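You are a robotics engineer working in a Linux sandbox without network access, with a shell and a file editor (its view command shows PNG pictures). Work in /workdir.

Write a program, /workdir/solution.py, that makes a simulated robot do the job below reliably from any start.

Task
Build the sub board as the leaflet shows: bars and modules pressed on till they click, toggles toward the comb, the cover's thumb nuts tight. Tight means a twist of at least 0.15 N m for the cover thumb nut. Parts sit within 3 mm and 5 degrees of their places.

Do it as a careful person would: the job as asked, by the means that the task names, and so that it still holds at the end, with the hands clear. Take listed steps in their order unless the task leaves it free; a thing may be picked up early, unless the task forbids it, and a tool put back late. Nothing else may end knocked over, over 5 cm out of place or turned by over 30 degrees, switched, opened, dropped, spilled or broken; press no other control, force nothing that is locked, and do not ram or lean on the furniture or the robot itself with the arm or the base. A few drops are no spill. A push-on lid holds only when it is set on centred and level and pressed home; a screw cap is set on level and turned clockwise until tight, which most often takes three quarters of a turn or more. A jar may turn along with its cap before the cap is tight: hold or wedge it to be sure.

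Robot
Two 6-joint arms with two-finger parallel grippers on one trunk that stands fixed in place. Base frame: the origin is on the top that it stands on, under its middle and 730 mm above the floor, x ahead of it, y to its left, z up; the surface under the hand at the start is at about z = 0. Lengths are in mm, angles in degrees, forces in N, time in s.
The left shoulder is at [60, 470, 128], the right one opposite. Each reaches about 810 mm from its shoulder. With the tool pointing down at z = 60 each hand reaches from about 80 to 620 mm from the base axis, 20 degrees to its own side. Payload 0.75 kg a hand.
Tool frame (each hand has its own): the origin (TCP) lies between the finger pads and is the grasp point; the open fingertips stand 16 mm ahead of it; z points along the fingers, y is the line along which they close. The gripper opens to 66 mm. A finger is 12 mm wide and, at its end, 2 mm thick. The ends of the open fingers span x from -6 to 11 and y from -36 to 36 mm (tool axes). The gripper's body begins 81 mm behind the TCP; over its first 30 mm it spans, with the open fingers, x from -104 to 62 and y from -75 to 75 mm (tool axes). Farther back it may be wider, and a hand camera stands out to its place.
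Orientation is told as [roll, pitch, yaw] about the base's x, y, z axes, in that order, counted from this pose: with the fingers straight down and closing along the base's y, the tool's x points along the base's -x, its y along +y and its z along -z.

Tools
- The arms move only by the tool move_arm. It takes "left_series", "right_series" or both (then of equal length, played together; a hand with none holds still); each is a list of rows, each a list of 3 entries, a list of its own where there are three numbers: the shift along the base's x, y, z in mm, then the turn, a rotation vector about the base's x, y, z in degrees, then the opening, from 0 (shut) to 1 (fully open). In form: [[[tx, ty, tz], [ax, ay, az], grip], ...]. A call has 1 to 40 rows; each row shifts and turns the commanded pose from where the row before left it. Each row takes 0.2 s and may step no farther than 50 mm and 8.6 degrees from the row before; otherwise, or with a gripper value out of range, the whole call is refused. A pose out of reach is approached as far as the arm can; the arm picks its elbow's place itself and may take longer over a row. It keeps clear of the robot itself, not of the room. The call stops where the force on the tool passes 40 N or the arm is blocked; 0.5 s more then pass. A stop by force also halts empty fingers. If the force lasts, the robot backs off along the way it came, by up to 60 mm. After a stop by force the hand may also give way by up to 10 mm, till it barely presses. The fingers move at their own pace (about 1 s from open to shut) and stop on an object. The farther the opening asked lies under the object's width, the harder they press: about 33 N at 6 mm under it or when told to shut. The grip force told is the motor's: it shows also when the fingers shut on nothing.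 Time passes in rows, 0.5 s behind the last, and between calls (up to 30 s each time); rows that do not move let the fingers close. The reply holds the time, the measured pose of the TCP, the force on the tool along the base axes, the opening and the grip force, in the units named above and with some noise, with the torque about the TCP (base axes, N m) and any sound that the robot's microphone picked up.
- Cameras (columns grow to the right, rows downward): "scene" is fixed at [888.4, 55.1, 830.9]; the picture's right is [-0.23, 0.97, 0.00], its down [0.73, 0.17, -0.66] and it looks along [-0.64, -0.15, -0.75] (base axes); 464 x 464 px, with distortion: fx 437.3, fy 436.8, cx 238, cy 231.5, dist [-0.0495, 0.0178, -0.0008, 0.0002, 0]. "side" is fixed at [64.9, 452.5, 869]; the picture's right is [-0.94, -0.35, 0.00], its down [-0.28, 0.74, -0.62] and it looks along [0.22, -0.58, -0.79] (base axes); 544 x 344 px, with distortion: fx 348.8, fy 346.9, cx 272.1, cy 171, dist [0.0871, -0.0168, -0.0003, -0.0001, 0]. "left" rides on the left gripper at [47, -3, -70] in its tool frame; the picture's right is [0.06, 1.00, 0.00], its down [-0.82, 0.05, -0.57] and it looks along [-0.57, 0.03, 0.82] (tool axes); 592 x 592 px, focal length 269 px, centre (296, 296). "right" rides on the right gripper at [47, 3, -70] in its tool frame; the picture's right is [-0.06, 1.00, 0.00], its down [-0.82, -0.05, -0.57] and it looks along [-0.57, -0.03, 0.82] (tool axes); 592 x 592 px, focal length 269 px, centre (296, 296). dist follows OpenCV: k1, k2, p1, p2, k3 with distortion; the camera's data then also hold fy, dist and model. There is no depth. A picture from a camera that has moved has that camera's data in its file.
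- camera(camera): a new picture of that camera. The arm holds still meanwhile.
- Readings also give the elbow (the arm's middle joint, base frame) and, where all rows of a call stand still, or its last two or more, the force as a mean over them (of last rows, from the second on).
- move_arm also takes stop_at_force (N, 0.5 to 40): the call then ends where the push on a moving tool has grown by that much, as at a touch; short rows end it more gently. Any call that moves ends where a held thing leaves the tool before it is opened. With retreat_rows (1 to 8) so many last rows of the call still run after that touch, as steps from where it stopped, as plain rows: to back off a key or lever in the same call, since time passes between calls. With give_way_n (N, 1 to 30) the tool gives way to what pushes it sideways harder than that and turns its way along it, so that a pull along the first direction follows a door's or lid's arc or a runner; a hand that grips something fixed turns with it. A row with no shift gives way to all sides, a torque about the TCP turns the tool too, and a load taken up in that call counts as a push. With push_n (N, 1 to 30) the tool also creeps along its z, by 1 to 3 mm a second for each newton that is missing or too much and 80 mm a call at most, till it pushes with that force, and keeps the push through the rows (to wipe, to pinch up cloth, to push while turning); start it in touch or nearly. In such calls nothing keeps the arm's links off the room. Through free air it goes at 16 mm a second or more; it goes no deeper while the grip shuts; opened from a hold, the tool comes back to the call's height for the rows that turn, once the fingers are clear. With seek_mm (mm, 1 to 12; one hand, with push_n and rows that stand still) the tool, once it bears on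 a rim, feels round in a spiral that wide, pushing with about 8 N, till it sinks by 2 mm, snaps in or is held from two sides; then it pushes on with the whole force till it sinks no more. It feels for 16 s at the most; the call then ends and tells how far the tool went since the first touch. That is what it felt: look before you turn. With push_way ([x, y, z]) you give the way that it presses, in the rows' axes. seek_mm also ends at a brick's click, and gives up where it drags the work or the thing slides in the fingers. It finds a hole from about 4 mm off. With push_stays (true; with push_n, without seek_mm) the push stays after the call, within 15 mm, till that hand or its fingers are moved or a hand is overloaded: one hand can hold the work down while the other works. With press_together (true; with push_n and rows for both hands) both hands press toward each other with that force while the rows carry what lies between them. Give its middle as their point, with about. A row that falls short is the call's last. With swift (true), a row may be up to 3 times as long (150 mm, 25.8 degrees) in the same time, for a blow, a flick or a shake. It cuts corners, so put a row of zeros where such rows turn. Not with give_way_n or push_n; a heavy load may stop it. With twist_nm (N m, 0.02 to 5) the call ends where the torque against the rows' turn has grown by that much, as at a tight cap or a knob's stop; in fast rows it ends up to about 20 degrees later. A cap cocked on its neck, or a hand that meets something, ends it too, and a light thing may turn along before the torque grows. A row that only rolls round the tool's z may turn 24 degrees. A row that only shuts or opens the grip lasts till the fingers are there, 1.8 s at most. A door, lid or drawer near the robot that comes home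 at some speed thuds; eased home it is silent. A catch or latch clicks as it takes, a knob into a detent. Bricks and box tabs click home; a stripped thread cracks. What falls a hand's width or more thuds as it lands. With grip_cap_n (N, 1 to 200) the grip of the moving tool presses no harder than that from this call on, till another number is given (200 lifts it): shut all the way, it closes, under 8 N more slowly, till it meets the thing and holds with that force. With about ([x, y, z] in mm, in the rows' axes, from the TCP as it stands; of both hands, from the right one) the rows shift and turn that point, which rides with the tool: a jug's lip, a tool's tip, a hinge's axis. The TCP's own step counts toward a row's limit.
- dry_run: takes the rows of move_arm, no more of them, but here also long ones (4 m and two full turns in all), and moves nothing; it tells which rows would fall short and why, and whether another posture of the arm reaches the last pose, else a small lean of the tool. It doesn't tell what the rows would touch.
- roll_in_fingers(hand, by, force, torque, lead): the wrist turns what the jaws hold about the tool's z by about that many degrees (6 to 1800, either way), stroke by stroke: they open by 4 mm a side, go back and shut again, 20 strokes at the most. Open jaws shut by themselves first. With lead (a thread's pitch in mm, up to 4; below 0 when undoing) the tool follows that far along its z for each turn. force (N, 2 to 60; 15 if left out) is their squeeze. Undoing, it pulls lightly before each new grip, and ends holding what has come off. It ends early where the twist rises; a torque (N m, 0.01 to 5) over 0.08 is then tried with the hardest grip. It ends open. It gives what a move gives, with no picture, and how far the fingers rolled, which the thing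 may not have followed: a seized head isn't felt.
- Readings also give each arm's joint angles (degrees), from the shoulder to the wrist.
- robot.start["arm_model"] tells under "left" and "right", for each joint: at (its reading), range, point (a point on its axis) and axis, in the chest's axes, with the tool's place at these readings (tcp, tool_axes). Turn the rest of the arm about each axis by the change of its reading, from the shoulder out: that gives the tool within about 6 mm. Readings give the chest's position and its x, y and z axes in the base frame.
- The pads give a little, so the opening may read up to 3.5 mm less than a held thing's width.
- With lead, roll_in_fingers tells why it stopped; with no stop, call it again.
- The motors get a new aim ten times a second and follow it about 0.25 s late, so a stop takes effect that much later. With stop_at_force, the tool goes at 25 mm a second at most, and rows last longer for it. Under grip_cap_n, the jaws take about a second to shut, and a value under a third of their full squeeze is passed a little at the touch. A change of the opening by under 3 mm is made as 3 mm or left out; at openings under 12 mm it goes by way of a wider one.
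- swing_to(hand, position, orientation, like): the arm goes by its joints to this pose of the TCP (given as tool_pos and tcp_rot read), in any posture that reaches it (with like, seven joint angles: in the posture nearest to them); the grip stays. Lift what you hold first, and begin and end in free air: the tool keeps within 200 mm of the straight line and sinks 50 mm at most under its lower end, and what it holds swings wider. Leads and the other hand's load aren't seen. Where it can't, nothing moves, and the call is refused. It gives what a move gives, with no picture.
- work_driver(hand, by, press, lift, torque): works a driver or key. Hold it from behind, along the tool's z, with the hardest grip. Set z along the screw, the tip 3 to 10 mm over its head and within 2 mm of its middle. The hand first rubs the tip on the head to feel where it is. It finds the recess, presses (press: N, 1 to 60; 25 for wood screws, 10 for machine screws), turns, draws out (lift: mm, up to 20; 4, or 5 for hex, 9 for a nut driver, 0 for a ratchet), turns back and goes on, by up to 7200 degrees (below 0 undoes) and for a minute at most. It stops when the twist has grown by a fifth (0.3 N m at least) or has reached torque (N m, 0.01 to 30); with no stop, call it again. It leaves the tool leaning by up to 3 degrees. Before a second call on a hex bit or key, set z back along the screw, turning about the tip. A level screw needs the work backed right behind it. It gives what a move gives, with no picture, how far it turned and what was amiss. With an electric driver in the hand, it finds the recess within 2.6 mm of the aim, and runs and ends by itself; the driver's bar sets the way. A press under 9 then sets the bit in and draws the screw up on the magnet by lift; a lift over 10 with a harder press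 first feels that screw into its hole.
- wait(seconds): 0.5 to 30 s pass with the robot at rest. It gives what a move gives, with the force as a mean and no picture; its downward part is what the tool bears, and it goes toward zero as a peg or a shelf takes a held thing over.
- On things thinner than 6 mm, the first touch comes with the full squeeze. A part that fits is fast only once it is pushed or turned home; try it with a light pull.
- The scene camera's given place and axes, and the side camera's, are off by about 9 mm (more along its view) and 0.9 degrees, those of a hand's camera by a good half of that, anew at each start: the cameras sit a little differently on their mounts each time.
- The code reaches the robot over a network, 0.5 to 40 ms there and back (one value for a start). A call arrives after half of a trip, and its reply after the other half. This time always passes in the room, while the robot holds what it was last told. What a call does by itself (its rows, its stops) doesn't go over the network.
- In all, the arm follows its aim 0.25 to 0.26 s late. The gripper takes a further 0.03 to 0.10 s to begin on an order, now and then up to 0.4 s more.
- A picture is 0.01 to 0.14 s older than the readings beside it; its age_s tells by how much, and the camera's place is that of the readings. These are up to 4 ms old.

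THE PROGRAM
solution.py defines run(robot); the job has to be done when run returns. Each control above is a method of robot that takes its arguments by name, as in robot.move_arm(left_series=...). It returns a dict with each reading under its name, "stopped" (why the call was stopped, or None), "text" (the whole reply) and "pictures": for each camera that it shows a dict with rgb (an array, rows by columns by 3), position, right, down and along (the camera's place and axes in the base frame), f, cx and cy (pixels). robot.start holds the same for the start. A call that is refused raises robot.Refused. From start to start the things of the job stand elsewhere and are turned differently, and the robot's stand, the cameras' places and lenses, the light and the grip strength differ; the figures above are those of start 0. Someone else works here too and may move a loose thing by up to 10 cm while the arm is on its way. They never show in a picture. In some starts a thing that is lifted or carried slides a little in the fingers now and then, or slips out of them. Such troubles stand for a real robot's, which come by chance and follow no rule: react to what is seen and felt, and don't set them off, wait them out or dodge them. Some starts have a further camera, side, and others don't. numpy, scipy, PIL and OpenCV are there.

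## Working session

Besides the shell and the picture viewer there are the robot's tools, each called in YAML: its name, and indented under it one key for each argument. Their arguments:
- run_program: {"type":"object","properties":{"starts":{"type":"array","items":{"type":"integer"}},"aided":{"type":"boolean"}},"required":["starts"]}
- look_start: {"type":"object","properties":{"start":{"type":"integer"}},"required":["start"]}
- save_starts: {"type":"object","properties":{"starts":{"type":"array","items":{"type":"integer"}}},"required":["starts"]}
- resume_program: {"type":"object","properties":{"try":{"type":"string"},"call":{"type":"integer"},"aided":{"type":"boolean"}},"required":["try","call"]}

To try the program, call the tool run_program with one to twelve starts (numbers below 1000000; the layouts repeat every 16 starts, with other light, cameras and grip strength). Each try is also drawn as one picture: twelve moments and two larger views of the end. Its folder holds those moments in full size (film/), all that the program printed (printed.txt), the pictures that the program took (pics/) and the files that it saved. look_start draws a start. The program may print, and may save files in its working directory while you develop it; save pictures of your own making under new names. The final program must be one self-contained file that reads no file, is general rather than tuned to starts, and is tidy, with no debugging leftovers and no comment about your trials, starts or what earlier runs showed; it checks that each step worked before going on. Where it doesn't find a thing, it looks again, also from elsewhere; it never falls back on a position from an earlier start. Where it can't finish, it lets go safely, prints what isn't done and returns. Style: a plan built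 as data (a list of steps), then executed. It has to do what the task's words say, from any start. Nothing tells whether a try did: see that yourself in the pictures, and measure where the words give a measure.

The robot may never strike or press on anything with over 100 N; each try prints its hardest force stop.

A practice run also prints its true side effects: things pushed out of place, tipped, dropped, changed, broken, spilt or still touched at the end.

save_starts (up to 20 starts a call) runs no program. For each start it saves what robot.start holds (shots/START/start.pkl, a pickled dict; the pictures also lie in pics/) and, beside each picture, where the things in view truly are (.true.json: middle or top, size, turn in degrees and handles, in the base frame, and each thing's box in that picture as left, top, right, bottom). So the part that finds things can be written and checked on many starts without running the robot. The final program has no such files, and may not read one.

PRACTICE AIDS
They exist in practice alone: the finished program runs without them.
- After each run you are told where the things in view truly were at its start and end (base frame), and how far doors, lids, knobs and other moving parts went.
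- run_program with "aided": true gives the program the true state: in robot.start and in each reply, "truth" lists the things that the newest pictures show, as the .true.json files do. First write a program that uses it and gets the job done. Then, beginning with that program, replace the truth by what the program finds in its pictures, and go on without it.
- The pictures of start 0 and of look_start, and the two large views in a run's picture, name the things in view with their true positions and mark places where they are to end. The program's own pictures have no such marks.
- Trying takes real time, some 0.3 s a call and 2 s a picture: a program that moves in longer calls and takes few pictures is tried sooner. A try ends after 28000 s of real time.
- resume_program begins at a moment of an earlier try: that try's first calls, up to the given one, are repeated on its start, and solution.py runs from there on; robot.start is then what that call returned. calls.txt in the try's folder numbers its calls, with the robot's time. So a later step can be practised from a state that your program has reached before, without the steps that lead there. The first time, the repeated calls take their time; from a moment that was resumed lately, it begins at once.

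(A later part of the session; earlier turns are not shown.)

```bash
cd /workdir/dev; awk 'NR>=1890' ../solution.py
```

```text
                raise Mishap('it slipped from the fingers')

    def check_load(self, arm):
        """Looks at the held part anew, and so learns whether it has slid in the fingers."""
        self.feel_load(arm)
        view, part = self.look(arm), arm.held
        tool, scene, anchor = view.frame @ inverse(arm.mount), self.bodies(part) + [self.table], arm.anchor

        def fitted(shift, rotation, search):
            spread = doubt(shift, 0.3 if part.kind.twins is ANY_WAY and search < 2000 else rotation, tool[:3, :3])
            frame, fit = fit_body([view], part.moved(tool @ anchor), scene, spread, search, 3 + search // 4000, True)
            return inverse(tool) @ frame, fit.score

        arm.in_hand, best = fitted(*FIRM_GRIP)
        for grip in LOOSE_GRIPS:
            slid, score = fitted(*grip)
            slide = np.linalg.norm(offset(slid, arm.in_hand).reshape(2, 3), axis=1).sum()
            taken = score > max(best + min(0.04 + slide / 40, 0.22), 0.4)
            if taken:
                arm.in_hand, arm.anchor, best = slid, slid, score
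            if best > 0.5:
                break
        part.frame = arm.tool() @ arm.in_hand


# ----------------------------------------------------------------------------------------------
# Taking a part up and setting it down
# ----------------------------------------------------------------------------------------------
def hover_over(arm, relief, tool):
    """The lowest frame above tool at which the open hand is well clear, as far as the arm reaches."""
    frames = shifted(tool, np.arange(30, 150, 5.0)[:, None] * Z)
    frames = frames[:max(arm.reaches(frames).sum() - 1, 1)]
    clear = relief.hand_gap(frames, FULL_OPENING, (12, 12, 24)) > 8
    return frames[np.argmax(clear) if clear.any() else -1]


def widest_opening(arm, relief, tool, width):
    """How far the fingers may be open about a part of this width at the tool frame."""
    openings = np.minimum(width + 2 * np.array([11, 8, 6, APPROACH_GAP - 1, 3]), FULL_OPENING)
    tools = np.array([tool] * len(openings))
    free = (relief.hand_gap(tools, openings) > 0) & ((foot_room(arm, tools, openings) > 9) | (openings < width + 13))
    return openings[np.argmax(free) if free.any() else -1]


def centred(in_hand, square):
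    """How a part sits once the fingers have squared it up between them. square is the grasp as it should be."""
    pinched = carry(square, (PAD_X, 0, TIP - PAD_DEPTH))
    axes = swing(in_hand[:3, :3] @ square[:3, 1], Y) @ in_hand[:3, :3]
    return pose(carry(in_hand, pinched) * (1, 0, 1) - axes @ pinched, axes)


def approach(bench, leg):
    """Looks closely at the part and brings the open hand over it."""
    arm, part = leg.arm, leg.part
    bench.use(arm)
    if arm.grip < 1:
        arm.set_opening(FULL_OPENING)
    hover = hover_over(arm, bench.relief(), part.frame @ leg.grasp)
    views = bench.look_at(arm, part.middle(), 130 + part.shape.radius, earlier=[hover @ arm.mount])
    if foot_room(arm, hover[None], FULL_OPENING) < 10:
        arm.set_opening(leg.width + 2 * APPROACH_GAP)
    bench.travel(arm, hover)
    views.append(bench.look(arm))
    return bench.examine(part, views) and difference(part.kind, part.frame[None], leg.origin)[0] < 8


def pick(bench, leg):
    """Grips the part and lifts it."""
    arm, part = leg.arm, leg.part
    grasp = part.frame @ leg.grasp
    hover = hover_over(arm, bench.relief(), grasp)
    opening = widest_opening(arm, bench.relief(part), grasp, leg.width)
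    arm.set_opening(opening)
    arrived = arm.move(shifted(grasp, 18 * Z), 15) and arm.move(grasp, 8, touch=True)
    if arrived and (arm.miss(grasp)[2] > -4 or arm.force[2] < 9):
        arm.learn(np.ones(6, bool), 0.15)
        arm.settle(grasp, 1.3, 3)
    if arrived and arm.miss(grasp)[2] > -4:
        arm.set_opening(0)
        if abs(arm.opening + 1 - leg.width) < 4:
            arm.held = part
            arm.in_hand = arm.anchor = centred(inverse(arm.tool()) @ part.frame, leg.square)
        else:
            arm.set_opening(max(opening, arm.opening + 6))
    arm.move(hover, 12)
    if arm.held is None:
        raise Mishap('the fingers did not get hold of it')
    bench.check_load(arm)


def let_go(bench, arm):
    """Opens the fingers about the held part and rises."""
    part, tool = arm.held, arm.tool()
    arm.move(tool, 6, touch=True)
    arm.set_opening(widest_opening(arm, bench.relief(part), tool, arm.opening + 1))
    arm.held, part.frame = None, tool @ arm.in_hand
    arm.move(hover_over(arm, bench.relief(), tool), 12)


def set_down(bench, arm, target):
    """Stands the held part at target."""
    bench.travel(arm, shifted(target @ inverse(arm.in_hand), 30 * Z))
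    bench.check_load(arm)
    part, tool = arm.held, target @ inverse(arm.in_hand)
    if not arm.move(shifted(tool, 12 * Z), 10):
        raise Mishap('the hand cannot get down there')
    for depth in (2.5, 5, 8):
        through = arm.move(shifted(tool, -depth * Z), 4, touch=True)
        if arm.miss(tool)[2] > -1.2 or arm.force[2] > 9 or not through:
            break
    bench.feel_load(arm)
    if arm.miss(tool)[2] < -6:
        raise Mishap('the hand cannot get down there')
    let_go(bench, arm)
    part.frame = shifted(target, (part.frame - target)[:3, 3] * (1, 1, 0))


def plan_drag(arm, relief, part):
    """The tool frame at which the shut fingers touch the part's top, and a free level way out from the arm's foot."""
    middle, points = part.middle(), carry(part.frame, part.shape.points)
    top = np.r_[middle[:2], Relief([part]).under(middle, 2)]
    sideways = np.cross(Z, unit((top - arm.shoulder) * (1, 1, 0)))
    axes = np.array([turn(lean * sideways) @ turn(degrees * Z) @ FINGERS_DOWN
                     for lean in (0, 10, 20, 30) for degrees in range(0, 360, 15)])
    tools = pose(top - axes @ (PAD_X, 0, TIP), axes)
    room = np.minimum(foot_room(arm, tools, 0), 2 * joint_room(arm.calibration.rough_joints(tools)))
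    tool = tools[np.argmax(np.where(relief.hand_gap(tools, 0) > 0, room, -np.inf))]
    ways = turn(np.arange(0, 360, 15.0)[:, None] * Z) @ (30 * X)
    gap = np.min([relief.gap(points + share * ways[:, None], 0) for share in (0.3, 0.6, 1)], axis=0)
    free = (gap > min(relief.gap(points, 0), 0) - 1) & (relief.under(middle + ways) > relief.under(middle) - 1)
    gain = np.where(free, foot_room(arm, shifted(tool, ways), 0) - foot_room(arm, tool[None], 0), 0)
    return shifted(tool, -0.1 * ways[gain.argmax()]), ways[gain.argmax()] if gain.max() > 5 else None


def draw_out(bench, part):
    """Drags a part by its top away from an arm's foot, if it lies where the robot keeps the fingers from it."""
    arm = bench.arms['left' if part.middle()[1] > 0 else 'right']
    if foot_room(arm, upright(*part.middle())[None], FULL_OPENING) > 10:
        return
    views = bench.look_twice(arm, part.middle(), 130 + part.shape.radius)
    if not views or not bench.examine(part, views):
        return
    tool, way = plan_drag(arm, bench.relief(part), part)
    if way is None:
        return
    arm.set_opening(0)
    bench.travel(arm, shifted(tool, 30 * Z))
    arm.settle(shifted(tool, 7 * Z), 1, 4)
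    height, share = 4.0, 0.0
    while share < 1 and height > -7 and arm.move(shifted(tool, height * Z + share * way), 4, touch=True):
        if arm.force[2] < 8:
            height -= 1.2
        else:
            share += 0.24
    arm.move(shifted(arm.tool(), 50 * Z))


# ----------------------------------------------------------------------------------------------
# Seating a part. Heights are in mm over its seat.
# clear: it may travel at this height. rim: it may first meet something. inside: it is past every rim.
# force: the most to press with. clicks: whether it clicks home. twist: the degrees of a wiggle.
# aside: it comes down this far from its neighbour. snug: it is pressed this far along x.
# ----------------------------------------------------------------------------------------------
Seating = namedtuple('Seating', 'clear rim inside force clicks twist aside snug', defaults=[False, 0, 0, 0])
SHIFTS = [(0, 0, 0), (0, 0, 0), (0.7, -0.4, 0), (-0.7, -0.4, 0)]


def line_up(arm, tool, point, height):
    """Brings the point of the tool about this high over where it lies at the frame tool. Tells whether it could."""
    goal = shifted(tool, height * Z)
    for attempt in range(7):
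        miss = arm.miss(goal, point)
        if np.abs(miss[:2]).max() < 0.35 + 0.07 * attempt and np.abs(miss[3:]).max() < 0.7 and -4 < miss[2] < 2:
            break
        if not arm.move(shifted(goal, np.clip(-miss[2] - 1, -1, 2.5) * Z), 4):
            return False
    return np.abs(arm.miss(goal, point)[:2]).max() < 4


def sink(arm, tool, point, seating):
    """Lowers the part past the rims, wiggling where it catches. Gives the tool frame of its seat, or None."""
    height, reaches, stride = seating.rim - 1, [3, 4.5, 4.5], min(seating.force, 5)
    for _ in range(10):
        if not arm.move(shifted(tool, (height - stride) * Z), 3, touch=True):
            return None
        before, height = height, -arm.miss(tool, point)[2]
        if height > max(before - 1.5, seating.inside) and not arm.clicked:
            if reaches and np.abs(arm.miss(tool, point)[:2]).max() > 1.2:
                arm.bear(tool, point, -2)
            if not reaches or not arm.wiggle(reaches.pop(0), seating.twist):
                return None
            miss = arm.miss(tool, point)
            if -miss[2] < height - 1:
                tool, height = shifted(tool, -miss[:3] * (1, 1, 0)), -miss[2]
        if height < seating.inside or arm.clicked:
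            if height > 4:
                arm.move(shifted(tool, -Z), 6, touch=True)
            return tool
    return None


def press(arm, tool, newtons):
    """Bears down in small steps, straight over the frame tool, till a click or this force."""
    for _ in range(14):
        if arm.clicked or arm.force[2] > newtons or arm.miss(tool)[2] > 5 or not arm.bear(tool, (0, 0, TIP), 3.5):
            break


def seat(bench, arm, goal, seating):
    """Lowers the held part into its seat, and presses it home."""
    def tool(height=0.0, shift=(0, 0, 0)):
        return shifted(goal, height * Z + shift) @ inverse(arm.in_hand)

    part, aside = arm.held, seating.aside * Y
    bench.travel(arm, tool(seating.clear + 12, aside))
    bench.check_load(arm)
    if angle(tool()[:3, 2], -Z) > 18:
        raise Mishap('it has turned in the fingers')
    if seating.aside:
        arm.settle(tool(seating.clear + 6, aside), 1.5, 2)
    for shift in SHIFTS:
        if not arm.move(tool(seating.rim + 11, aside), 10):
            break
        bench.check_load(arm)
        point, arm.clicked, aside = arm.in_hand[:3, 3], False, 0 * Y
        if angle(tool()[:3, 2], -Z) > 18 or not line_up(arm, tool(0, shift), point, seating.rim + 3.5):
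            break
        home = sink(arm, tool(0, shift), point, seating)
        if home is not None:
            press(arm, shifted(home, seating.snug * X), seating.force)
            bench.check_load(arm)
            if arm.clicked if seating.clicks else part.frame[2, 3] - goal[2, 3] < min(seating.inside, 4.8):
                return
        bench.feel_load(arm)
    bench.feel_load(arm)
    arm.move(shifted(arm.tool(), (tool(seating.clear + 12) - arm.tool())[2, 3] * Z), 10)
    raise Mishap('it does not go in')


# ----------------------------------------------------------------------------------------------
# Running a thumb nut down its stud
# ----------------------------------------------------------------------------------------------
STROKE = 145
TIGHT = 0.28


def regrip(arm, axis):
    """Lets the nut go, turns the wrist back, and grips it anew about the tool frame axis. Tells whether it is there."""
    arm.move(arm.tool(), 6, touch=True)
    arm.set_opening(40)
    arm.roll(-STROKE - arm.joints[5])
    goal = axis @ pose(axes=turn((arm.joints[5] - arm.calibration.joints(axis)[5]) * Z))
    arm.move(goal, 6)
    arm.settle(goal, 0.8, 4)
    arm.set_opening(0)
    return abs(arm.opening - 24) < 4


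def stroke(arm):
    """Turns the nut clockwise till the wrist's end. Gives the degrees after which it resisted, if it did.

    The usual twist of all strokes so far is taken for the wrist's own friction."""
    start, step = arm.joints[5], 6
    while arm.joints[5] < STROKE and arm.roll(step):
        arm.twists.append(arm.twist)
        excess = arm.twist - min(np.median(arm.twists), 0.15)
        if excess > TIGHT:
            return arm.joints[5] - start
        step = 6 if excess > 0.06 or arm.joints[5] - start < 8 else 24
    return np.inf


def about_nut(goal):
    return pose(goal[:3, 3] + (TIP + 5) * Z, FINGERS_DOWN)


def tighten(arm, goal):
    """Runs the nut down till it resists at once in a fresh grip, and rises. Tells whether it is tight."""
    axis, tight = about_nut(goal), False
    if arm.held is not None:
        axis = shifted(axis, (arm.held.frame - goal)[:3, 3] * (1, 1, 0))
        arm.held.frame, arm.held = goal, None
        stroke(arm)
    for _ in range(15):
        if tight or not regrip(arm, axis):
            break
        arm.bear(arm.tool(), (0, 0, TIP), 2)
        tight = stroke(arm) < 30
    arm.move(arm.tool(), 6, touch=True)
    arm.set_opening(40)
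    arm.move(shifted(arm.tool(), 40 * Z))
    return tight


# ----------------------------------------------------------------------------------------------
# The job, as the leaflet shows it
# ----------------------------------------------------------------------------------------------
MODULES = [('main switch', 2, 'red', ()), ('earth leakage breaker', 2, 'black', (-9,)),
           ('twenty five amp breaker', 1, 'yellow', (0,)), ('first twenty amp breaker', 1, 'blue', (0,)),
           ('second twenty amp breaker', 1, 'blue', (0,)), ('ten amp breaker', 1, 'orange', (0,)),
           ('six amp breaker', 1, 'green', (0,)), ('blank module', 1, None, ())]
PATIENCE = 5000
module = functools.cache(module)


def make_parts():
    parts = [Part(name, module(*looks), (x, y, BOARD_TOP)) for (name, *looks), (x, y, _) in zip(MODULES, MODULE_NESTS)]
    parts += [Part('sub board cover', cover(), (408, -373, BOARD_TOP)), Part('earth bar', bar('green')),
              Part('neutral bar', bar('blue')), Part('comb busbar', comb())]
    kind = entry()
    parts += [Part(f'cable entry {k}', kind) for k in range(3)]
    kind = nut()
    parts += [Part(f'cover thumb nut {k}', kind) for k in range(2)]
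    return parts


Step = namedtuple('Step', 'action name goal seating screws', defaults=[None, False])


def choose(bench, step, barred):
    """The first leg for the part that the step calls for, or for another part that is in its way."""
    for part in bench.parts:
        if part.frame is None and part.last_seen is not None and not bench.seek(part):
            part.last_seen = None
    parts = [part for part in bench.parts if step.name in part.name and not part.seat]
    if all(part.frame is None for part in parts) and not bench.seek(parts[0]):
        raise Trouble('it is nowhere to be seen')
    arms = list(bench.arms.values())
    routes = [(*plan_route(part, step, arms, bench.relief(part), barred), part)
              for part in parts if part.frame is not None]
    leg, cost, part = min(routes, key=lambda route: route[1])
    if cost > 6 * LEG_COST:
        others = [other for other in bench.parts if other.frame is not None and not other.seat and other is not part]
        for other in sorted(others, key=lambda other: np.linalg.norm(other.middle() - part.middle()))[:3]:
            clearing, effort = plan_route(other, None, arms, bench.relief(other), barred)
            if effort + plan_route(part, step, arms, bench.relief(part, other), barred)[1] < cost:
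                return clearing
    if leg is None or (len(barred) > 1 and foot_room(leg.arm, (leg.origin @ leg.grasp)[None], leg.width) < 12):
        barred.clear()
        place = part.middle()
        draw_out(bench, part)
        part.lose(place)
        raise Mishap('there is no way to take hold of it')
    return leg


def detour(bench, leg, step):
    """A leg that sets the held part down at some other place, or else where it came from."""
    other = plan_route(leg.part, step, list(bench.arms.values()), bench.relief(), held=leg)[0]
    return other or leg._replace(target=leg.origin, final=False)


def confirm_seat(bench, leg, fast):
    """Looks whether the part that has been let go sits in its place, from more sides where it seems not to.

    A part that is fast is not torn out again for a near miss."""
    arm, part, middle = leg.arm, leg.part, pose(leg.part.shape.middle)
    arm.set_opening(FULL_OPENING)
    views, scene, seated = [bench.look(arm)], bench.bodies(part) + [bench.table], part.moved(leg.target)
    for _ in range(3):
        views += bench.look_at(arm, seated.middle(), 110 + part.shape.radius, earlier=[view.frame for view in views])
        near, far = (fit_body(views, seated, scene, spread, search, 3, True)
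                     for spread, search in ((doubt((0.3, 0.5, 0.3), 0.5), 0), (doubt(2.5, 4), 1500)))
        part.frame, fit = far if far[1].score > near[1].score + 0.08 else near
        miss = offset(part.frame @ middle, leg.target @ middle)
        tilt = angle(part.frame[:3, 2], Z) / 2 if part.kind.twins is ANY_WAY else np.linalg.norm(miss[3:])
        distance = np.linalg.norm([*miss[:2], max(miss[2], 0)]) if fit.score > 0.18 else np.inf
        if distance < 3 and tilt < 5:
            break
    else:
        if not fast or distance > 8:
            raise Mishap('it does not sit in its place')
        print(f'The {part.name} is fast, but seems to sit {distance:.0f} mm and {tilt:.0f} degrees off its place.')
    part.seat = leg


def put_in(bench, step):
    """Brings a part to its seat, by way of as many set-downs and new tries as it takes."""
    barred, leg, reason = [], None, 'it would not come to its place'
    for _ in range(20):
        if max(arm.reply['time'] for arm in bench.arms.values()) > PATIENCE:
            raise Trouble('it takes too long')
        try:
            if leg is not None and leg.arm.held is not None:
                leg = detour(bench, leg, step)
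            else:
                leg = choose(bench, step, barred)
                barred.append((leg.arm.side, leg.origin @ leg.grasp))
                if not approach(bench, leg):
                    barred.pop()
                    continue
                pick(bench, leg)
                barred.pop()
            if not leg.final:
                set_down(bench, leg.arm, leg.target)
                continue
            seat(bench, leg.arm, leg.target, step.seating)
            if step.screws:
                return confirm_seat(bench, leg, tighten(leg.arm, leg.target))
            let_go(bench, leg.arm)
            return confirm_seat(bench, leg, step.seating.clicks)
        except Mishap as mishap:
            reason = mishap
    raise Trouble(reason)


def snug_up(bench, step):
    """Tries a nut again that the other may have eased."""
    legs = [part.seat for part in bench.parts if part.seat]
    leg = min(legs, key=lambda leg: np.linalg.norm((leg.target - step.goal)[:3, 3]))
    bench.use(leg.arm)
    for _ in range(2):
        with contextlib.suppress(Mishap):
            bench.travel(leg.arm, shifted(about_nut(step.goal), 35 * Z))
            bench.look(leg.arm)
            if tighten(leg.arm, step.goal):
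                return
    raise Trouble('the nut does not get tight')


def make_plan():
    plan = []
    for y, z in ((55, 23.6), (0, 26.4), (-55, 23.6)):
        seating = Seating(clear=30, rim=WALL_TOP - z, inside=WALL_TOP - z - 5, force=10)
        plan.append(Step(put_in, 'cable entry', pose((376.6, CASE_Y + y, z)), seating))
    for name, y in (('earth bar', 43), ('neutral bar', -43)):
        seating = Seating(clear=12, rim=4.6, inside=3.2, force=32, clicks=True, twist=1)
        plan.append(Step(put_in, name, pose((CASE_X + 60, CASE_Y + y, FLOOR)), seating))
    edge = CASE_Y + 5 * SLOT
    for name, poles, colour, _ in MODULES:
        seating = Seating(clear=80, rim=5.2 if colour else 19.1, inside=4.8, force=32, clicks=True,
                          aside=-5 if poles == 1 else -3)
        goal = pose((CASE_X, edge - SLOT * poles / 2, MODULE_FOOT))
        plan.append(Step(put_in, name.replace('first ', '').replace('second ', ''), goal, seating))
        edge -= SLOT * poles
    seating = Seating(clear=42, rim=9.8, inside=6, force=12, twist=1, snug=1)
    plan.append(Step(put_in, 'comb busbar', pose((253.5, CASE_Y - SLOT, 60.7)), seating))
    seating = Seating(clear=56, rim=10, inside=2.8, force=8, twist=1)
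    plan.append(Step(put_in, 'sub board cover', pose((CASE_X, CASE_Y, 48)), seating))
    seating = Seating(clear=14, rim=5.5, inside=4, force=3.5)
    plan += [Step(put_in, 'cover thumb nut', pose((*stud, 92)), seating, screws=True) for stud in STUDS]
    plan += [Step(snug_up, 'last turn of a thumb nut', pose((*stud, 92))) for stud in STUDS]
    return plan


def clear_hands(bench):
    """Sets down whatever is still held, and takes both hands away."""
    for arm in sorted(bench.arms.values(), key=lambda arm: arm.parked):
        with contextlib.suppress(Mishap):
            if arm.held is not None:
                lowest = carry(arm.tool() @ arm.in_hand, arm.held.shape.points)
                arm.move(shifted(arm.tool(), -bench.relief().gap(lowest, 0) * Z), 8, touch=True)
                let_go(bench, arm)
            bench.park(arm)


def run(robot):
    bench, plan = Bench(robot, make_parts()), make_plan()
    try:
        bench.survey()
        while plan:
            plan[0].action(bench, plan[0])
            plan.pop(0)
    except (Trouble, Mishap, robot.Refused) as trouble:
        print(f'Not done: {", ".join(step.name for step in plan)}. Stopped at the first of them: {trouble}.')
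    clear_hands(bench)
```

run_program:
  starts: [4001,4002,4004,4005,4007,4010,4012,4013,4014,4015]

```text
start 4001: the program ran to its end; ended at 1646 s after 1066 calls; force stops 0; side effects: none; picture: runs/027_start4001/film.png
truly, at the start (base frame, mm): comb busbar middle [435.0, -159.0, 29.0], turned -96.0 degrees; cable entry middle [132.0, -197.0, 12.0], turned -89.0 degrees; cable entry middle [163.0, -330.0, 12.0], turned 158.0 degrees; cable entry middle [237.0, -509.0, 27.0], turned 80.0 degrees; sub board cover middle [408.0, -373.0, 43.0], turned -90.0 degrees; main switch middle [496.0, 194.0, 33.0], turned 1.0 degrees; earth leakage breaker middle [408.0, 112.0, 55.0], turned -90.0 degrees; twenty five amp breaker middle [263.0, 152.0, 55.0], turned -90.0 degrees; twenty amp breaker middle [263.0, 277.0, 55.0], turned -90.0 degrees; twenty amp breaker middle [263.0, 87.0, 55.0], turned -90.0 degrees; ten amp breaker middle [408.0, 272.0, 55.0], turned -90.0 degrees; six amp breaker middle [263.0, 215.0, 55.0], turned -90.0 degrees; blank module middle [448.0, 37.0, 51.0], turned -90.0 degrees; earth bar middle [483.0, -156.0, 28.0], turned -90.0 degrees; neutral bar middle [437.0, -21.0, 22.0], turned 106.0 degrees; cover thumb nut middle [221.0, -257.0, 24.0], turned 48.0 degrees
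truly, at the end (base frame, mm): comb busbar middle [243.0, -112.0, 74.0], turned -91.0 degrees; cable entry middle [376.0, -39.0, 37.0], turned -90.0 degrees; cable entry middle [376.0, -148.0, 37.0], turned -90.0 degrees; cable entry middle [376.0, -93.0, 38.0], turned -90.0 degrees; sub board cover middle [287.0, -94.0, 76.0], turned -90.0 degrees; main switch middle [287.0, -21.0, 62.0], turned -90.0 degrees; earth leakage breaker middle [287.0, -57.0, 62.0], turned -90.0 degrees; twenty five amp breaker middle [287.0, -84.0, 62.0], turned -90.0 degrees; twenty amp breaker middle [287.0, -102.0, 62.0], turned -90.0 degrees; twenty amp breaker middle [287.0, -120.0, 62.0], turned -90.0 degrees; ten amp breaker middle [287.0, -138.0, 62.0], turned -90.0 degrees; six amp breaker middle [287.0, -156.0, 62.0], turned -90.0 degrees; blank module middle [287.0, -174.0, 58.0], turned -90.0 degrees; earth bar middle [348.0, -50.0, 34.0], turned -90.0 degrees; neutral bar middle [348.0, -136.0, 34.0], turned 90.0 degrees; cover thumb nut middle [353.0, -193.0, 100.0], turned -41.0 degrees

start 4002: the program ran to its end; ended at 1737 s after 1122 calls; force stops 0; side effects: none; picture: runs/027_start4002/film.png
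truly, at the start (base frame, mm): comb busbar middle [426.0, -163.0, 30.0], turned -90.0 degrees; cable entry middle [236.0, -300.0, 27.0], turned 117.0 degrees; cable entry middle [181.0, -571.0, 12.0], turned 158.0 degrees; cable entry middle [215.0, -516.0, 27.0], turned -159.0 degrees; sub board cover middle [408.0, -423.0, 43.0], turned -90.0 degrees; main switch middle [491.0, 135.0, 33.0], turned -45.0 degrees; earth leakage breaker middle [408.0, 62.0, 55.0], turned -90.0 degrees; twenty five amp breaker middle [263.0, 102.0, 55.0], turned -90.0 degrees; twenty amp breaker middle [263.0, 227.0, 55.0], turned -90.0 degrees; twenty amp breaker middle [263.0, 37.0, 55.0], turned -90.0 degrees; ten amp breaker middle [408.0, 222.0, 55.0], turned -90.0 degrees; six amp breaker middle [263.0, 165.0, 55.0], turned -90.0 degrees; blank module middle [448.0, -13.0, 51.0], turned -90.0 degrees; earth bar middle [483.0, -206.0, 28.0], turned -90.0 degrees; neutral bar middle [483.0, -120.0, 28.0], turned -90.0 degrees; cover thumb nut middle [135.0, -244.0, 9.0], turned 1.0 degrees
truly, at the end (base frame, mm): comb busbar middle [242.0, -161.0, 74.0], turned -90.0 degrees; cable entry middle [376.0, -87.0, 37.0], turned 90.0 degrees; cable entry middle [376.0, -142.0, 38.0], turned 90.0 degrees; cable entry middle [376.0, -197.0, 37.0], turned -89.0 degrees; sub board cover middle [287.0, -142.0, 76.0], turned -90.0 degrees; main switch middle [287.0, -70.0, 62.0], turned -90.0 degrees; earth leakage breaker middle [287.0, -106.0, 62.0], turned -90.0 degrees; twenty five amp breaker middle [288.0, -134.0, 62.0], turned -90.0 degrees; twenty amp breaker middle [288.0, -170.0, 62.0], turned -90.0 degrees; twenty amp breaker middle [287.0, -152.0, 62.0], turned -90.0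 degrees; ten amp breaker middle [287.0, -188.0, 62.0], turned -90.0 degrees; six amp breaker middle [288.0, -206.0, 62.0], turned -90.0 degrees; blank module middle [288.0, -224.0, 58.0], turned 90.0 degrees; earth bar middle [348.0, -99.0, 34.0], turned -90.0 degrees; neutral bar middle [348.0, -185.0, 34.0], turned -90.0 degrees; cover thumb nut middle [221.0, -43.0, 98.0], turned -70.0 degrees

start 4004: the program ran to its end; ended at 2019 s after 1296 calls; force stops 0; side effects: none; picture: runs/027_start4004/film.png
truly, at the start (base frame, mm): comb busbar middle [426.0, -113.0, 30.0], turned -90.0 degrees; cable entry middle [126.0, -358.0, 12.0], turned 158.0 degrees; cable entry middle [234.0, -241.0, 27.0], turned 175.0 degrees; cable entry middle [226.0, -498.0, 27.0], turned -48.0 degrees; sub board cover middle [408.0, -373.0, 43.0], turned -90.0 degrees; main switch middle [526.0, 196.0, 28.0], turned 0.0 degrees; earth leakage breaker middle [408.0, 112.0, 55.0], turned -90.0 degrees; twenty five amp breaker middle [263.0, 152.0, 55.0], turned -90.0 degrees; twenty amp breaker middle [263.0, 277.0, 55.0], turned -90.0 degrees; twenty amp breaker middle [263.0, 87.0, 55.0], turned -90.0 degrees; ten amp breaker middle [408.0, 272.0, 55.0], turned -90.0 degrees; six amp breaker middle [263.0, 215.0, 55.0], turned -90.0 degrees; blank module middle [448.0, 37.0, 51.0], turned -90.0 degrees; earth bar middle [471.0, -197.0, 22.0], turned 171.0 degrees; neutral bar middle [473.0, -114.0, 22.0], turned -94.0 degrees; cover thumb nut middle [136.0, -309.0, 9.0], turned 89.0 degrees
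truly, at the end (base frame, mm): comb busbar middle [243.0, -110.0, 74.0], turned -90.0 degrees; cable entry middle [376.0, -147.0, 37.0], turned -90.0 degrees; cable entry middle [376.0, -37.0, 37.0], turned -90.0 degrees; cable entry middle [376.0, -92.0, 38.0], turned 90.0 degrees; sub board cover middle [287.0, -92.0, 76.0], turned -91.0 degrees; main switch middle [287.0, -20.0, 62.0], turned -90.0 degrees; earth leakage breaker middle [287.0, -57.0, 62.0], turned -90.0 degrees; twenty five amp breaker middle [288.0, -83.0, 62.0], turned -90.0 degrees; twenty amp breaker middle [287.0, -101.0, 62.0], turned -90.0 degrees; twenty amp breaker middle [287.0, -119.0, 62.0], turned -90.0 degrees; ten amp breaker middle [287.0, -137.0, 62.0], turned -90.0 degrees; six amp breaker middle [287.0, -155.0, 62.0], turned -90.0 degrees; blank module middle [287.0, -174.0, 58.0], turned -90.0 degrees; earth bar middle [348.0, -49.0, 34.0], turned 90.0 degrees; neutral bar middle [348.0, -135.0, 34.0], turned -90.0 degrees; cover thumb nut middle [353.0, -192.0, 100.0], turned 81.0 degrees

start 4005: the program ran to its end; ended at 1859 s after 1203 calls; force stops 0; side effects: none; picture: runs/027_start4005/film.png
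truly, at the start (base frame, mm): comb busbar middle [427.0, -113.0, 30.0], turned -90.0 degrees; cable entry middle [269.0, -310.0, 27.0], turned -157.0 degrees; cable entry middle [148.0, -289.0, 12.0], turned -178.0 degrees; cable entry middle [165.0, -386.0, 12.0], turned 105.0 degrees; sub board cover middle [433.0, -410.0, 43.0], turned 179.0 degrees; main switch middle [487.0, 202.0, 33.0], turned -1.0 degrees; earth leakage breaker middle [408.0, 112.0, 55.0], turned -90.0 degrees; twenty five amp breaker middle [263.0, 152.0, 55.0], turned -90.0 degrees; twenty amp breaker middle [263.0, 277.0, 55.0], turned -90.0 degrees; twenty amp breaker middle [263.0, 87.0, 55.0], turned -90.0 degrees; ten amp breaker middle [408.0, 272.0, 55.0], turned -90.0 degrees; six amp breaker middle [263.0, 215.0, 55.0], turned -90.0 degrees; blank module middle [448.0, 37.0, 51.0], turned -90.0 degrees; earth bar middle [351.0, -286.0, 22.0], turned -16.0 degrees; neutral bar middle [442.0, -280.0, 22.0], turned -2.0 degrees; cover thumb nut middle [220.0, -247.0, 24.0], turned 176.0 degrees
truly, at the end (base frame, mm): comb busbar middle [244.0, -112.0, 74.0], turned -90.0 degrees; cable entry middle [376.0, -38.0, 37.0], turned -90.0 degrees; cable entry middle [376.0, -93.0, 38.0], turned -90.0 degrees; cable entry middle [376.0, -147.0, 37.0], turned 90.0 degrees; sub board cover middle [286.0, -93.0, 76.0], turned -90.0 degrees; main switch middle [287.0, -20.0, 62.0], turned -90.0 degrees; earth leakage breaker middle [287.0, -57.0, 62.0], turned -90.0 degrees; twenty five amp breaker middle [287.0, -84.0, 62.0], turned -90.0 degrees; twenty amp breaker middle [287.0, -102.0, 62.0], turned -90.0 degrees; twenty amp breaker middle [287.0, -120.0, 62.0], turned -90.0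 degrees; ten amp breaker middle [287.0, -138.0, 62.0], turned -90.0 degrees; six amp breaker middle [287.0, -156.0, 62.0], turned -90.0 degrees; blank module middle [287.0, -174.0, 58.0], turned -90.0 degrees; earth bar middle [348.0, -50.0, 34.0], turned 90.0 degrees; cover thumb nut middle [353.0, -193.0, 100.0], turned 141.0 degrees; cover thumb nut middle [221.0, 7.0, 98.0], turned -152.0 degrees

start 4007: the program ran to its end; ended at 1992 s after 1251 calls; force stops 0; side effects: none; picture: runs/027_start4007/film.png
truly, at the start (base frame, mm): comb busbar middle [427.0, -113.0, 30.0], turned -90.0 degrees; cable entry middle [153.0, -161.0, 12.0], turned -73.0 degrees; cable entry middle [149.0, -305.0, 12.0], turned 61.0 degrees; cable entry middle [173.0, -404.0, 20.0], turned 7.0 degrees; sub board cover middle [408.0, -373.0, 43.0], turned -90.0 degrees; main switch middle [408.0, 197.0, 55.0], turned -90.0 degrees; earth leakage breaker middle [479.0, 111.0, 33.0], turned 34.0 degrees; twenty five amp breaker middle [263.0, 152.0, 55.0], turned -90.0 degrees; twenty amp breaker middle [263.0, 277.0, 55.0], turned -90.0 degrees; twenty amp breaker middle [263.0, 87.0, 55.0], turned -90.0 degrees; ten amp breaker middle [408.0, 272.0, 55.0], turned -90.0 degrees; six amp breaker middle [263.0, 215.0, 55.0], turned -90.0 degrees; blank module middle [448.0, 37.0, 51.0], turned -90.0 degrees; earth bar middle [460.0, -192.0, 22.0], turned -92.0 degrees; neutral bar middle [502.0, -22.0, 22.0], turned -87.0 degrees; cover thumb nut middle [243.0, -305.0, 24.0], turned 92.0 degrees
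truly, at the end (base frame, mm): comb busbar middle [242.0, -112.0, 74.0], turned -90.0 degrees; cable entry middle [376.0, -93.0, 38.0], turned 90.0 degrees; cable entry middle [376.0, -38.0, 37.0], turned 90.0 degrees; cable entry middle [376.0, -149.0, 37.0], turned -90.0 degrees; sub board cover middle [286.0, -93.0, 76.0], turned -90.0 degrees; main switch middle [287.0, -21.0, 62.0], turned -89.0 degrees; earth leakage breaker middle [287.0, -57.0, 62.0], turned -90.0 degrees; twenty five amp breaker middle [287.0, -84.0, 62.0], turned -90.0 degrees; twenty amp breaker middle [287.0, -102.0, 62.0], turned -90.0 degrees; twenty amp breaker middle [287.0, -120.0, 62.0], turned -90.0 degrees; ten amp breaker middle [287.0, -138.0, 62.0], turned -90.0 degrees; six amp breaker middle [287.0, -156.0, 62.0], turned -90.0 degrees; blank module middle [287.0, -175.0, 59.0], turned -90.0 degrees; neutral bar middle [347.0, -136.0, 34.0], turned -90.0 degrees; cover thumb nut middle [221.0, 7.0, 98.0], turned 51.0 degrees; cover thumb nut middle [353.0, -193.0, 100.0], turned 42.0 degrees

start 4010: the program ran to its end; ended at 1853 s after 1184 calls; force stops 0; side effects: none; picture: runs/027_start4010/film.png
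truly, at the start (base frame, mm): comb busbar middle [426.0, -130.0, 22.0], turned 97.0 degrees; cable entry middle [127.0, -164.0, 12.0], turned 62.0 degrees; cable entry middle [132.0, -330.0, 12.0], turned -137.0 degrees; cable entry middle [228.0, -435.0, 27.0], turned -144.0 degrees; sub board cover middle [408.0, -323.0, 43.0], turned -90.0 degrees; main switch middle [339.0, 212.0, 55.0], turned 0.0 degrees; earth leakage breaker middle [474.0, 163.0, 33.0], turned 83.0 degrees; twenty five amp breaker middle [263.0, 202.0, 55.0], turned -90.0 degrees; twenty amp breaker middle [263.0, 327.0, 55.0], turned -90.0 degrees; twenty amp breaker middle [263.0, 137.0, 55.0], turned -90.0 degrees; ten amp breaker middle [408.0, 322.0, 55.0], turned -90.0 degrees; six amp breaker middle [263.0, 265.0, 55.0], turned -90.0 degrees; blank module middle [448.0, 87.0, 51.0], turned -90.0 degrees; earth bar middle [483.0, -106.0, 28.0], turned -90.0 degrees; neutral bar middle [417.0, -16.0, 22.0], turned -115.0 degrees; cover thumb nut middle [163.0, -249.0, 9.0], turned 10.0 degrees
truly, at the end (base frame, mm): comb busbar middle [243.0, -60.0, 74.0], turned -90.0 degrees; cable entry middle [376.0, -98.0, 37.0], turned 90.0 degrees; cable entry middle [376.0, -43.0, 38.0], turned 90.0 degrees; cable entry middle [376.0, 12.0, 37.0], turned 90.0 degrees; sub board cover middle [287.0, -43.0, 76.0], turned -90.0 degrees; main switch middle [287.0, 29.0, 62.0], turned -90.0 degrees; earth leakage breaker middle [287.0, -7.0, 62.0], turned -90.0 degrees; twenty five amp breaker middle [288.0, -34.0, 62.0], turned -90.0 degrees; twenty amp breaker middle [287.0, -70.0, 62.0], turned -90.0 degrees; twenty amp breaker middle [288.0, -52.0, 62.0], turned -90.0 degrees; ten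 amp breaker middle [287.0, -88.0, 62.0], turned -90.0 degrees; six amp breaker middle [287.0, -106.0, 62.0], turned -90.0 degrees; blank module middle [287.0, -124.0, 58.0], turned -90.0 degrees; earth bar middle [348.0, 0.0, 34.0], turned -90.0 degrees; neutral bar middle [348.0, -86.0, 34.0], turned 90.0 degrees; cover thumb nut middle [221.0, 57.0, 98.0], turned 37.0 degrees

start 4012: the program ran to its end; ended at 1808 s after 1194 calls; force stops 0; side effects: none; picture: runs/027_start4012/film.png
truly, at the start (base frame, mm): comb busbar middle [412.0, -69.0, 22.0], turned 91.0 degrees; cable entry middle [220.0, -248.0, 27.0], turned -127.0 degrees; cable entry middle [286.0, -383.0, 27.0], turned -29.0 degrees; cable entry middle [238.0, -403.0, 27.0], turned -67.0 degrees; sub board cover middle [463.0, -438.0, 40.0], turned -168.0 degrees; main switch middle [408.0, 197.0, 55.0], turned -90.0 degrees; earth leakage breaker middle [408.0, 112.0, 55.0], turned -90.0 degrees; twenty five amp breaker middle [263.0, 152.0, 55.0], turned -90.0 degrees; twenty amp breaker middle [263.0, 277.0, 55.0], turned -90.0 degrees; twenty amp breaker middle [263.0, 87.0, 55.0], turned -90.0 degrees; ten amp breaker middle [408.0, 272.0, 55.0], turned -90.0 degrees; six amp breaker middle [263.0, 215.0, 55.0], turned -90.0 degrees; blank module middle [448.0, 37.0, 51.0], turned -90.0 degrees; earth bar middle [483.0, -156.0, 28.0], turned -90.0 degrees; neutral bar middle [440.0, -274.0, 22.0], turned -22.0 degrees; cover thumb nut middle [141.0, -358.0, 9.0], turned -73.0 degrees
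truly, at the end (base frame, mm): comb busbar middle [242.0, -112.0, 74.0], turned -90.0 degrees; cable entry middle [376.0, -93.0, 38.0], turned -90.0 degrees; cable entry middle [376.0, -38.0, 37.0], turned 90.0 degrees; cable entry middle [376.0, -148.0, 37.0], turned 90.0 degrees; sub board cover middle [287.0, -93.0, 76.0], turned -90.0 degrees; main switch middle [287.0, -21.0, 62.0], turned -90.0 degrees; earth leakage breaker middle [287.0, -57.0, 62.0], turned -90.0 degrees; twenty five amp breaker middle [287.0, -84.0, 62.0], turned -90.0 degrees; twenty amp breaker middle [287.0, -102.0, 62.0], turned -90.0 degrees; twenty amp breaker middle [287.0, -120.0, 62.0], turned -90.0 degrees; ten amp breaker middle [287.0, -138.0, 62.0], turned -90.0 degrees; six amp breaker middle [287.0, -156.0, 62.0], turned -90.0 degrees; blank module middle [287.0, -174.0, 58.0], turned -90.0 degrees; cover thumb nut middle [221.0, 7.0, 98.0], turned -102.0 degrees; cover thumb nut middle [353.0, -193.0, 100.0], turned 131.0 degrees; orange work t-shirt middle [542.0, 449.0, 44.0], its own corners (two of the hem, then the upper outer ends) [[550.0, 355.0, 4.0], [523.0, 459.0, 2.0], [671.0, 368.0, 12.0], [483.0, 380.0, 1.0]], the middle of its top edge [574.0, 559.0, 4.0], 12% lying open

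start 4013: the program ran to its end; ended at 1808 s after 1156 calls; force stops 0; side effects: none; picture: runs/027_start4013/film.png
truly, at the start (base frame, mm): comb busbar middle [413.0, -103.0, 23.0], turned 102.0 degrees; cable entry middle [142.0, -302.0, 12.0], turned 63.0 degrees; cable entry middle [159.0, -174.0, 12.0], turned 11.0 degrees; cable entry middle [231.0, -336.0, 27.0], turned -147.0 degrees; sub board cover middle [408.0, -323.0, 43.0], turned -90.0 degrees; main switch middle [408.0, 247.0, 55.0], turned -90.0 degrees; earth leakage breaker middle [408.0, 162.0, 55.0], turned -90.0 degrees; twenty five amp breaker middle [263.0, 202.0, 55.0], turned -90.0 degrees; twenty amp breaker middle [263.0, 327.0, 55.0], turned -90.0 degrees; twenty amp breaker middle [263.0, 137.0, 55.0], turned -90.0 degrees; ten amp breaker middle [408.0, 322.0, 55.0], turned -90.0 degrees; six amp breaker middle [263.0, 265.0, 55.0], turned -90.0 degrees; blank module middle [448.0, 87.0, 51.0], turned -90.0 degrees; earth bar middle [485.0, -127.0, 22.0], turned 99.0 degrees; neutral bar middle [483.0, -32.0, 22.0], turned 66.0 degrees; cover thumb nut middle [283.0, -204.0, 24.0], turned 175.0 degrees
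truly, at the end (base frame, mm): comb busbar middle [242.0, -62.0, 74.0], turned -90.0 degrees; cable entry middle [376.0, -43.0, 38.0], turned 90.0 degrees; cable entry middle [376.0, -98.0, 37.0], turned 90.0 degrees; cable entry middle [376.0, 12.0, 37.0], turned -90.0 degrees; sub board cover middle [286.0, -43.0, 76.0], turned -90.0 degrees; main switch middle [287.0, 29.0, 62.0], turned -90.0 degrees; earth leakage breaker middle [287.0, -8.0, 62.0], turned -90.0 degrees; twenty five amp breaker middle [287.0, -34.0, 62.0], turned -90.0 degrees; twenty amp breaker middle [287.0, -70.0, 62.0], turned -90.0 degrees; twenty amp breaker middle [287.0, -52.0, 62.0], turned -90.0 degrees; ten amp breaker middle [287.0, -88.0, 62.0], turned -90.0 degrees; six amp breaker middle [287.0, -106.0, 62.0], turned -90.0 degrees; blank module middle [287.0, -124.0, 58.0], turned -90.0 degrees; neutral bar middle [348.0, -86.0, 34.0], turned -90.0 degrees; cover thumb nut middle [221.0, 57.0, 98.0], turned 169.0 degrees; cover thumb nut middle [353.0, -143.0, 100.0], turned -163.0 degrees

start 4014: the program ran to its end; ended at 1935 s after 1241 calls; force stops 0; side effects: none; picture: runs/027_start4014/film.png
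truly, at the start (base frame, mm): comb busbar middle [426.0, -113.0, 30.0], turned -90.0 degrees; cable entry middle [141.0, -162.0, 12.0], turned -82.0 degrees; cable entry middle [245.0, -344.0, 27.0], turned -49.0 degrees; cable entry middle [192.0, -485.0, 27.0], turned 67.0 degrees; sub board cover middle [460.0, -424.0, 43.0], turned 175.0 degrees; main switch middle [408.0, 197.0, 55.0], turned -90.0 degrees; earth leakage breaker middle [408.0, 112.0, 55.0], turned -90.0 degrees; twenty five amp breaker middle [263.0, 152.0, 55.0], turned -90.0 degrees; twenty amp breaker middle [263.0, 277.0, 55.0], turned -90.0 degrees; twenty amp breaker middle [263.0, 87.0, 55.0], turned -90.0 degrees; ten amp breaker middle [408.0, 272.0, 55.0], turned -90.0 degrees; six amp breaker middle [263.0, 215.0, 55.0], turned -90.0 degrees; blank module middle [448.0, 37.0, 51.0], turned -90.0 degrees; earth bar middle [483.0, -156.0, 28.0], turned -90.0 degrees; neutral bar middle [452.0, -33.0, 22.0], turned 11.0 degrees; cover thumb nut middle [153.0, -375.0, 9.0], turned 12.0 degrees
truly, at the end (base frame, mm): comb busbar middle [244.0, -111.0, 74.0], turned -90.0 degrees; cable entry middle [377.0, -147.0, 37.0], turned -90.0 degrees; cable entry middle [377.0, -38.0, 37.0], turned 90.0 degrees; cable entry middle [376.0, -93.0, 38.0], turned 90.0 degrees; sub board cover middle [287.0, -93.0, 76.0], turned -91.0 degrees; main switch middle [287.0, -21.0, 62.0], turned -90.0 degrees; earth leakage breaker middle [288.0, -57.0, 62.0], turned -90.0 degrees; twenty five amp breaker middle [287.0, -84.0, 62.0], turned -90.0 degrees; twenty amp breaker middle [287.0, -102.0, 62.0], turned -90.0 degrees; twenty amp breaker middle [287.0, -120.0, 62.0], turned -90.0 degrees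; ten amp breaker middle [287.0, -138.0, 62.0], turned -90.0 degrees; six amp breaker middle [288.0, -156.0, 62.0], turned -90.0 degrees; blank module middle [287.0, -174.0, 58.0], turned -90.0 degrees; earth bar middle [348.0, -50.0, 34.0], turned -90.0 degrees; neutral bar middle [348.0, -136.0, 34.0], turned 90.0 degrees; cover thumb nut middle [221.0, 7.0, 98.0], turned 26.0 degrees

start 4015: the program ran to its end; ended at 1992 s after 1292 calls; force stops 0; side effects: none; picture: runs/027_start4015/film.png
truly, at the start (base frame, mm): comb busbar middle [426.0, -113.0, 30.0], turned -90.0 degrees; cable entry middle [155.0, -316.0, 12.0], turned 91.0 degrees; cable entry middle [158.0, -180.0, 12.0], turned -96.0 degrees; cable entry middle [187.0, -385.0, 27.0], turned -56.0 degrees; sub board cover middle [408.0, -373.0, 43.0], turned -90.0 degrees; main switch middle [476.0, 184.0, 33.0], turned 15.0 degrees; earth leakage breaker middle [408.0, 112.0, 55.0], turned -90.0 degrees; twenty five amp breaker middle [263.0, 152.0, 55.0], turned -90.0 degrees; twenty amp breaker middle [263.0, 277.0, 55.0], turned -90.0 degrees; twenty amp breaker middle [263.0, 87.0, 55.0], turned -90.0 degrees; ten amp breaker middle [408.0, 272.0, 55.0], turned -90.0 degrees; six amp breaker middle [263.0, 215.0, 55.0], turned -90.0 degrees; blank module middle [448.0, 37.0, 51.0], turned -90.0 degrees; earth bar middle [483.0, -156.0, 28.0], turned -90.0 degrees; neutral bar middle [438.0, -11.0, 22.0], turned 176.0 degrees; cover thumb nut middle [203.0, -530.0, 12.0], turned -6.0 degrees
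truly, at the end (base frame, mm): comb busbar middle [244.0, -112.0, 74.0], turned -90.0 degrees; cable entry middle [377.0, -37.0, 37.0], turned 90.0 degrees; cable entry middle [376.0, -92.0, 38.0], turned -90.0 degrees; cable entry middle [377.0, -147.0, 37.0], turned -90.0 degrees; sub board cover middle [288.0, -92.0, 76.0], turned -90.0 degrees; main switch middle [287.0, -20.0, 62.0], turned -90.0 degrees; earth leakage breaker middle [287.0, -57.0, 62.0], turned -90.0 degrees; twenty five amp breaker middle [288.0, -83.0, 62.0], turned -90.0 degrees; twenty amp breaker middle [288.0, -101.0, 62.0], turned -90.0 degrees; twenty amp breaker middle [287.0, -119.0, 62.0], turned -90.0 degrees; ten amp breaker middle [288.0, -137.0, 62.0], turned -90.0 degrees; six amp breaker middle [287.0, -155.0, 62.0], turned -90.0 degrees; blank module middle [288.0, -174.0, 58.0], turned -90.0 degrees; earth bar middle [348.0, -49.0, 34.0], turned -90.0 degrees; neutral bar middle [348.0, -135.0, 34.0], turned -90.0 degrees; cover thumb nut middle [353.0, -192.0, 100.0], turned 115.0 degrees
```

```bash
cd /workdir/runs; for d in 027_*; do echo "$d printed: $(wc -c < $d/printed.txt) bytes; $(cat $d/printed.txt)"; done; ls 027_start4001; ls 027_start4001/film; head -5 027_start4001/calls.txt | cut -c1-300; tail -12 027_start4001/calls.txt | cut -c1-250
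```

```text
027_start4001 printed: 0 bytes; 
027_start4002 printed: 0 bytes; 
027_start4004 printed: 0 bytes; 
027_start4005 printed: 0 bytes; 
027_start4007 printed: 0 bytes; 
027_start4010 printed: 0 bytes; 
027_start4012 printed: 0 bytes; 
027_start4013 printed: 0 bytes; 
027_start4014 printed: 0 bytes; 
027_start4015 printed: 0 bytes; 
calls.txt
film
film.png
pics
printed.txt
solution.py
00_0s.png
01_74s.png
02_108s.png
03_176s.png
04_250s.png
05_404s.png
06_558s.png
07_817s.png
08_957s.png
09_1177s.png
10_1380s.png
11_1646s.png
1 5.2 s move_arm
2 5.9 s swing_to
3 5.9 s camera
4 6.0 s camera
5 8.6 s move_arm
1055 1630.7 s move_arm
1056 1631.6 s move_arm
1057 1632.3 s move_arm
1058 1633.9 s move_arm
1059 1634.8 s move_arm
1060 1635.5 s move_arm
1061 1636.3 s move_arm
1062 1637.0 s move_arm
1063 1638.2 s move_arm
1064 1639.1 s move_arm
1065 1640.8 s move_arm
1066 1646.3 s move_arm
```

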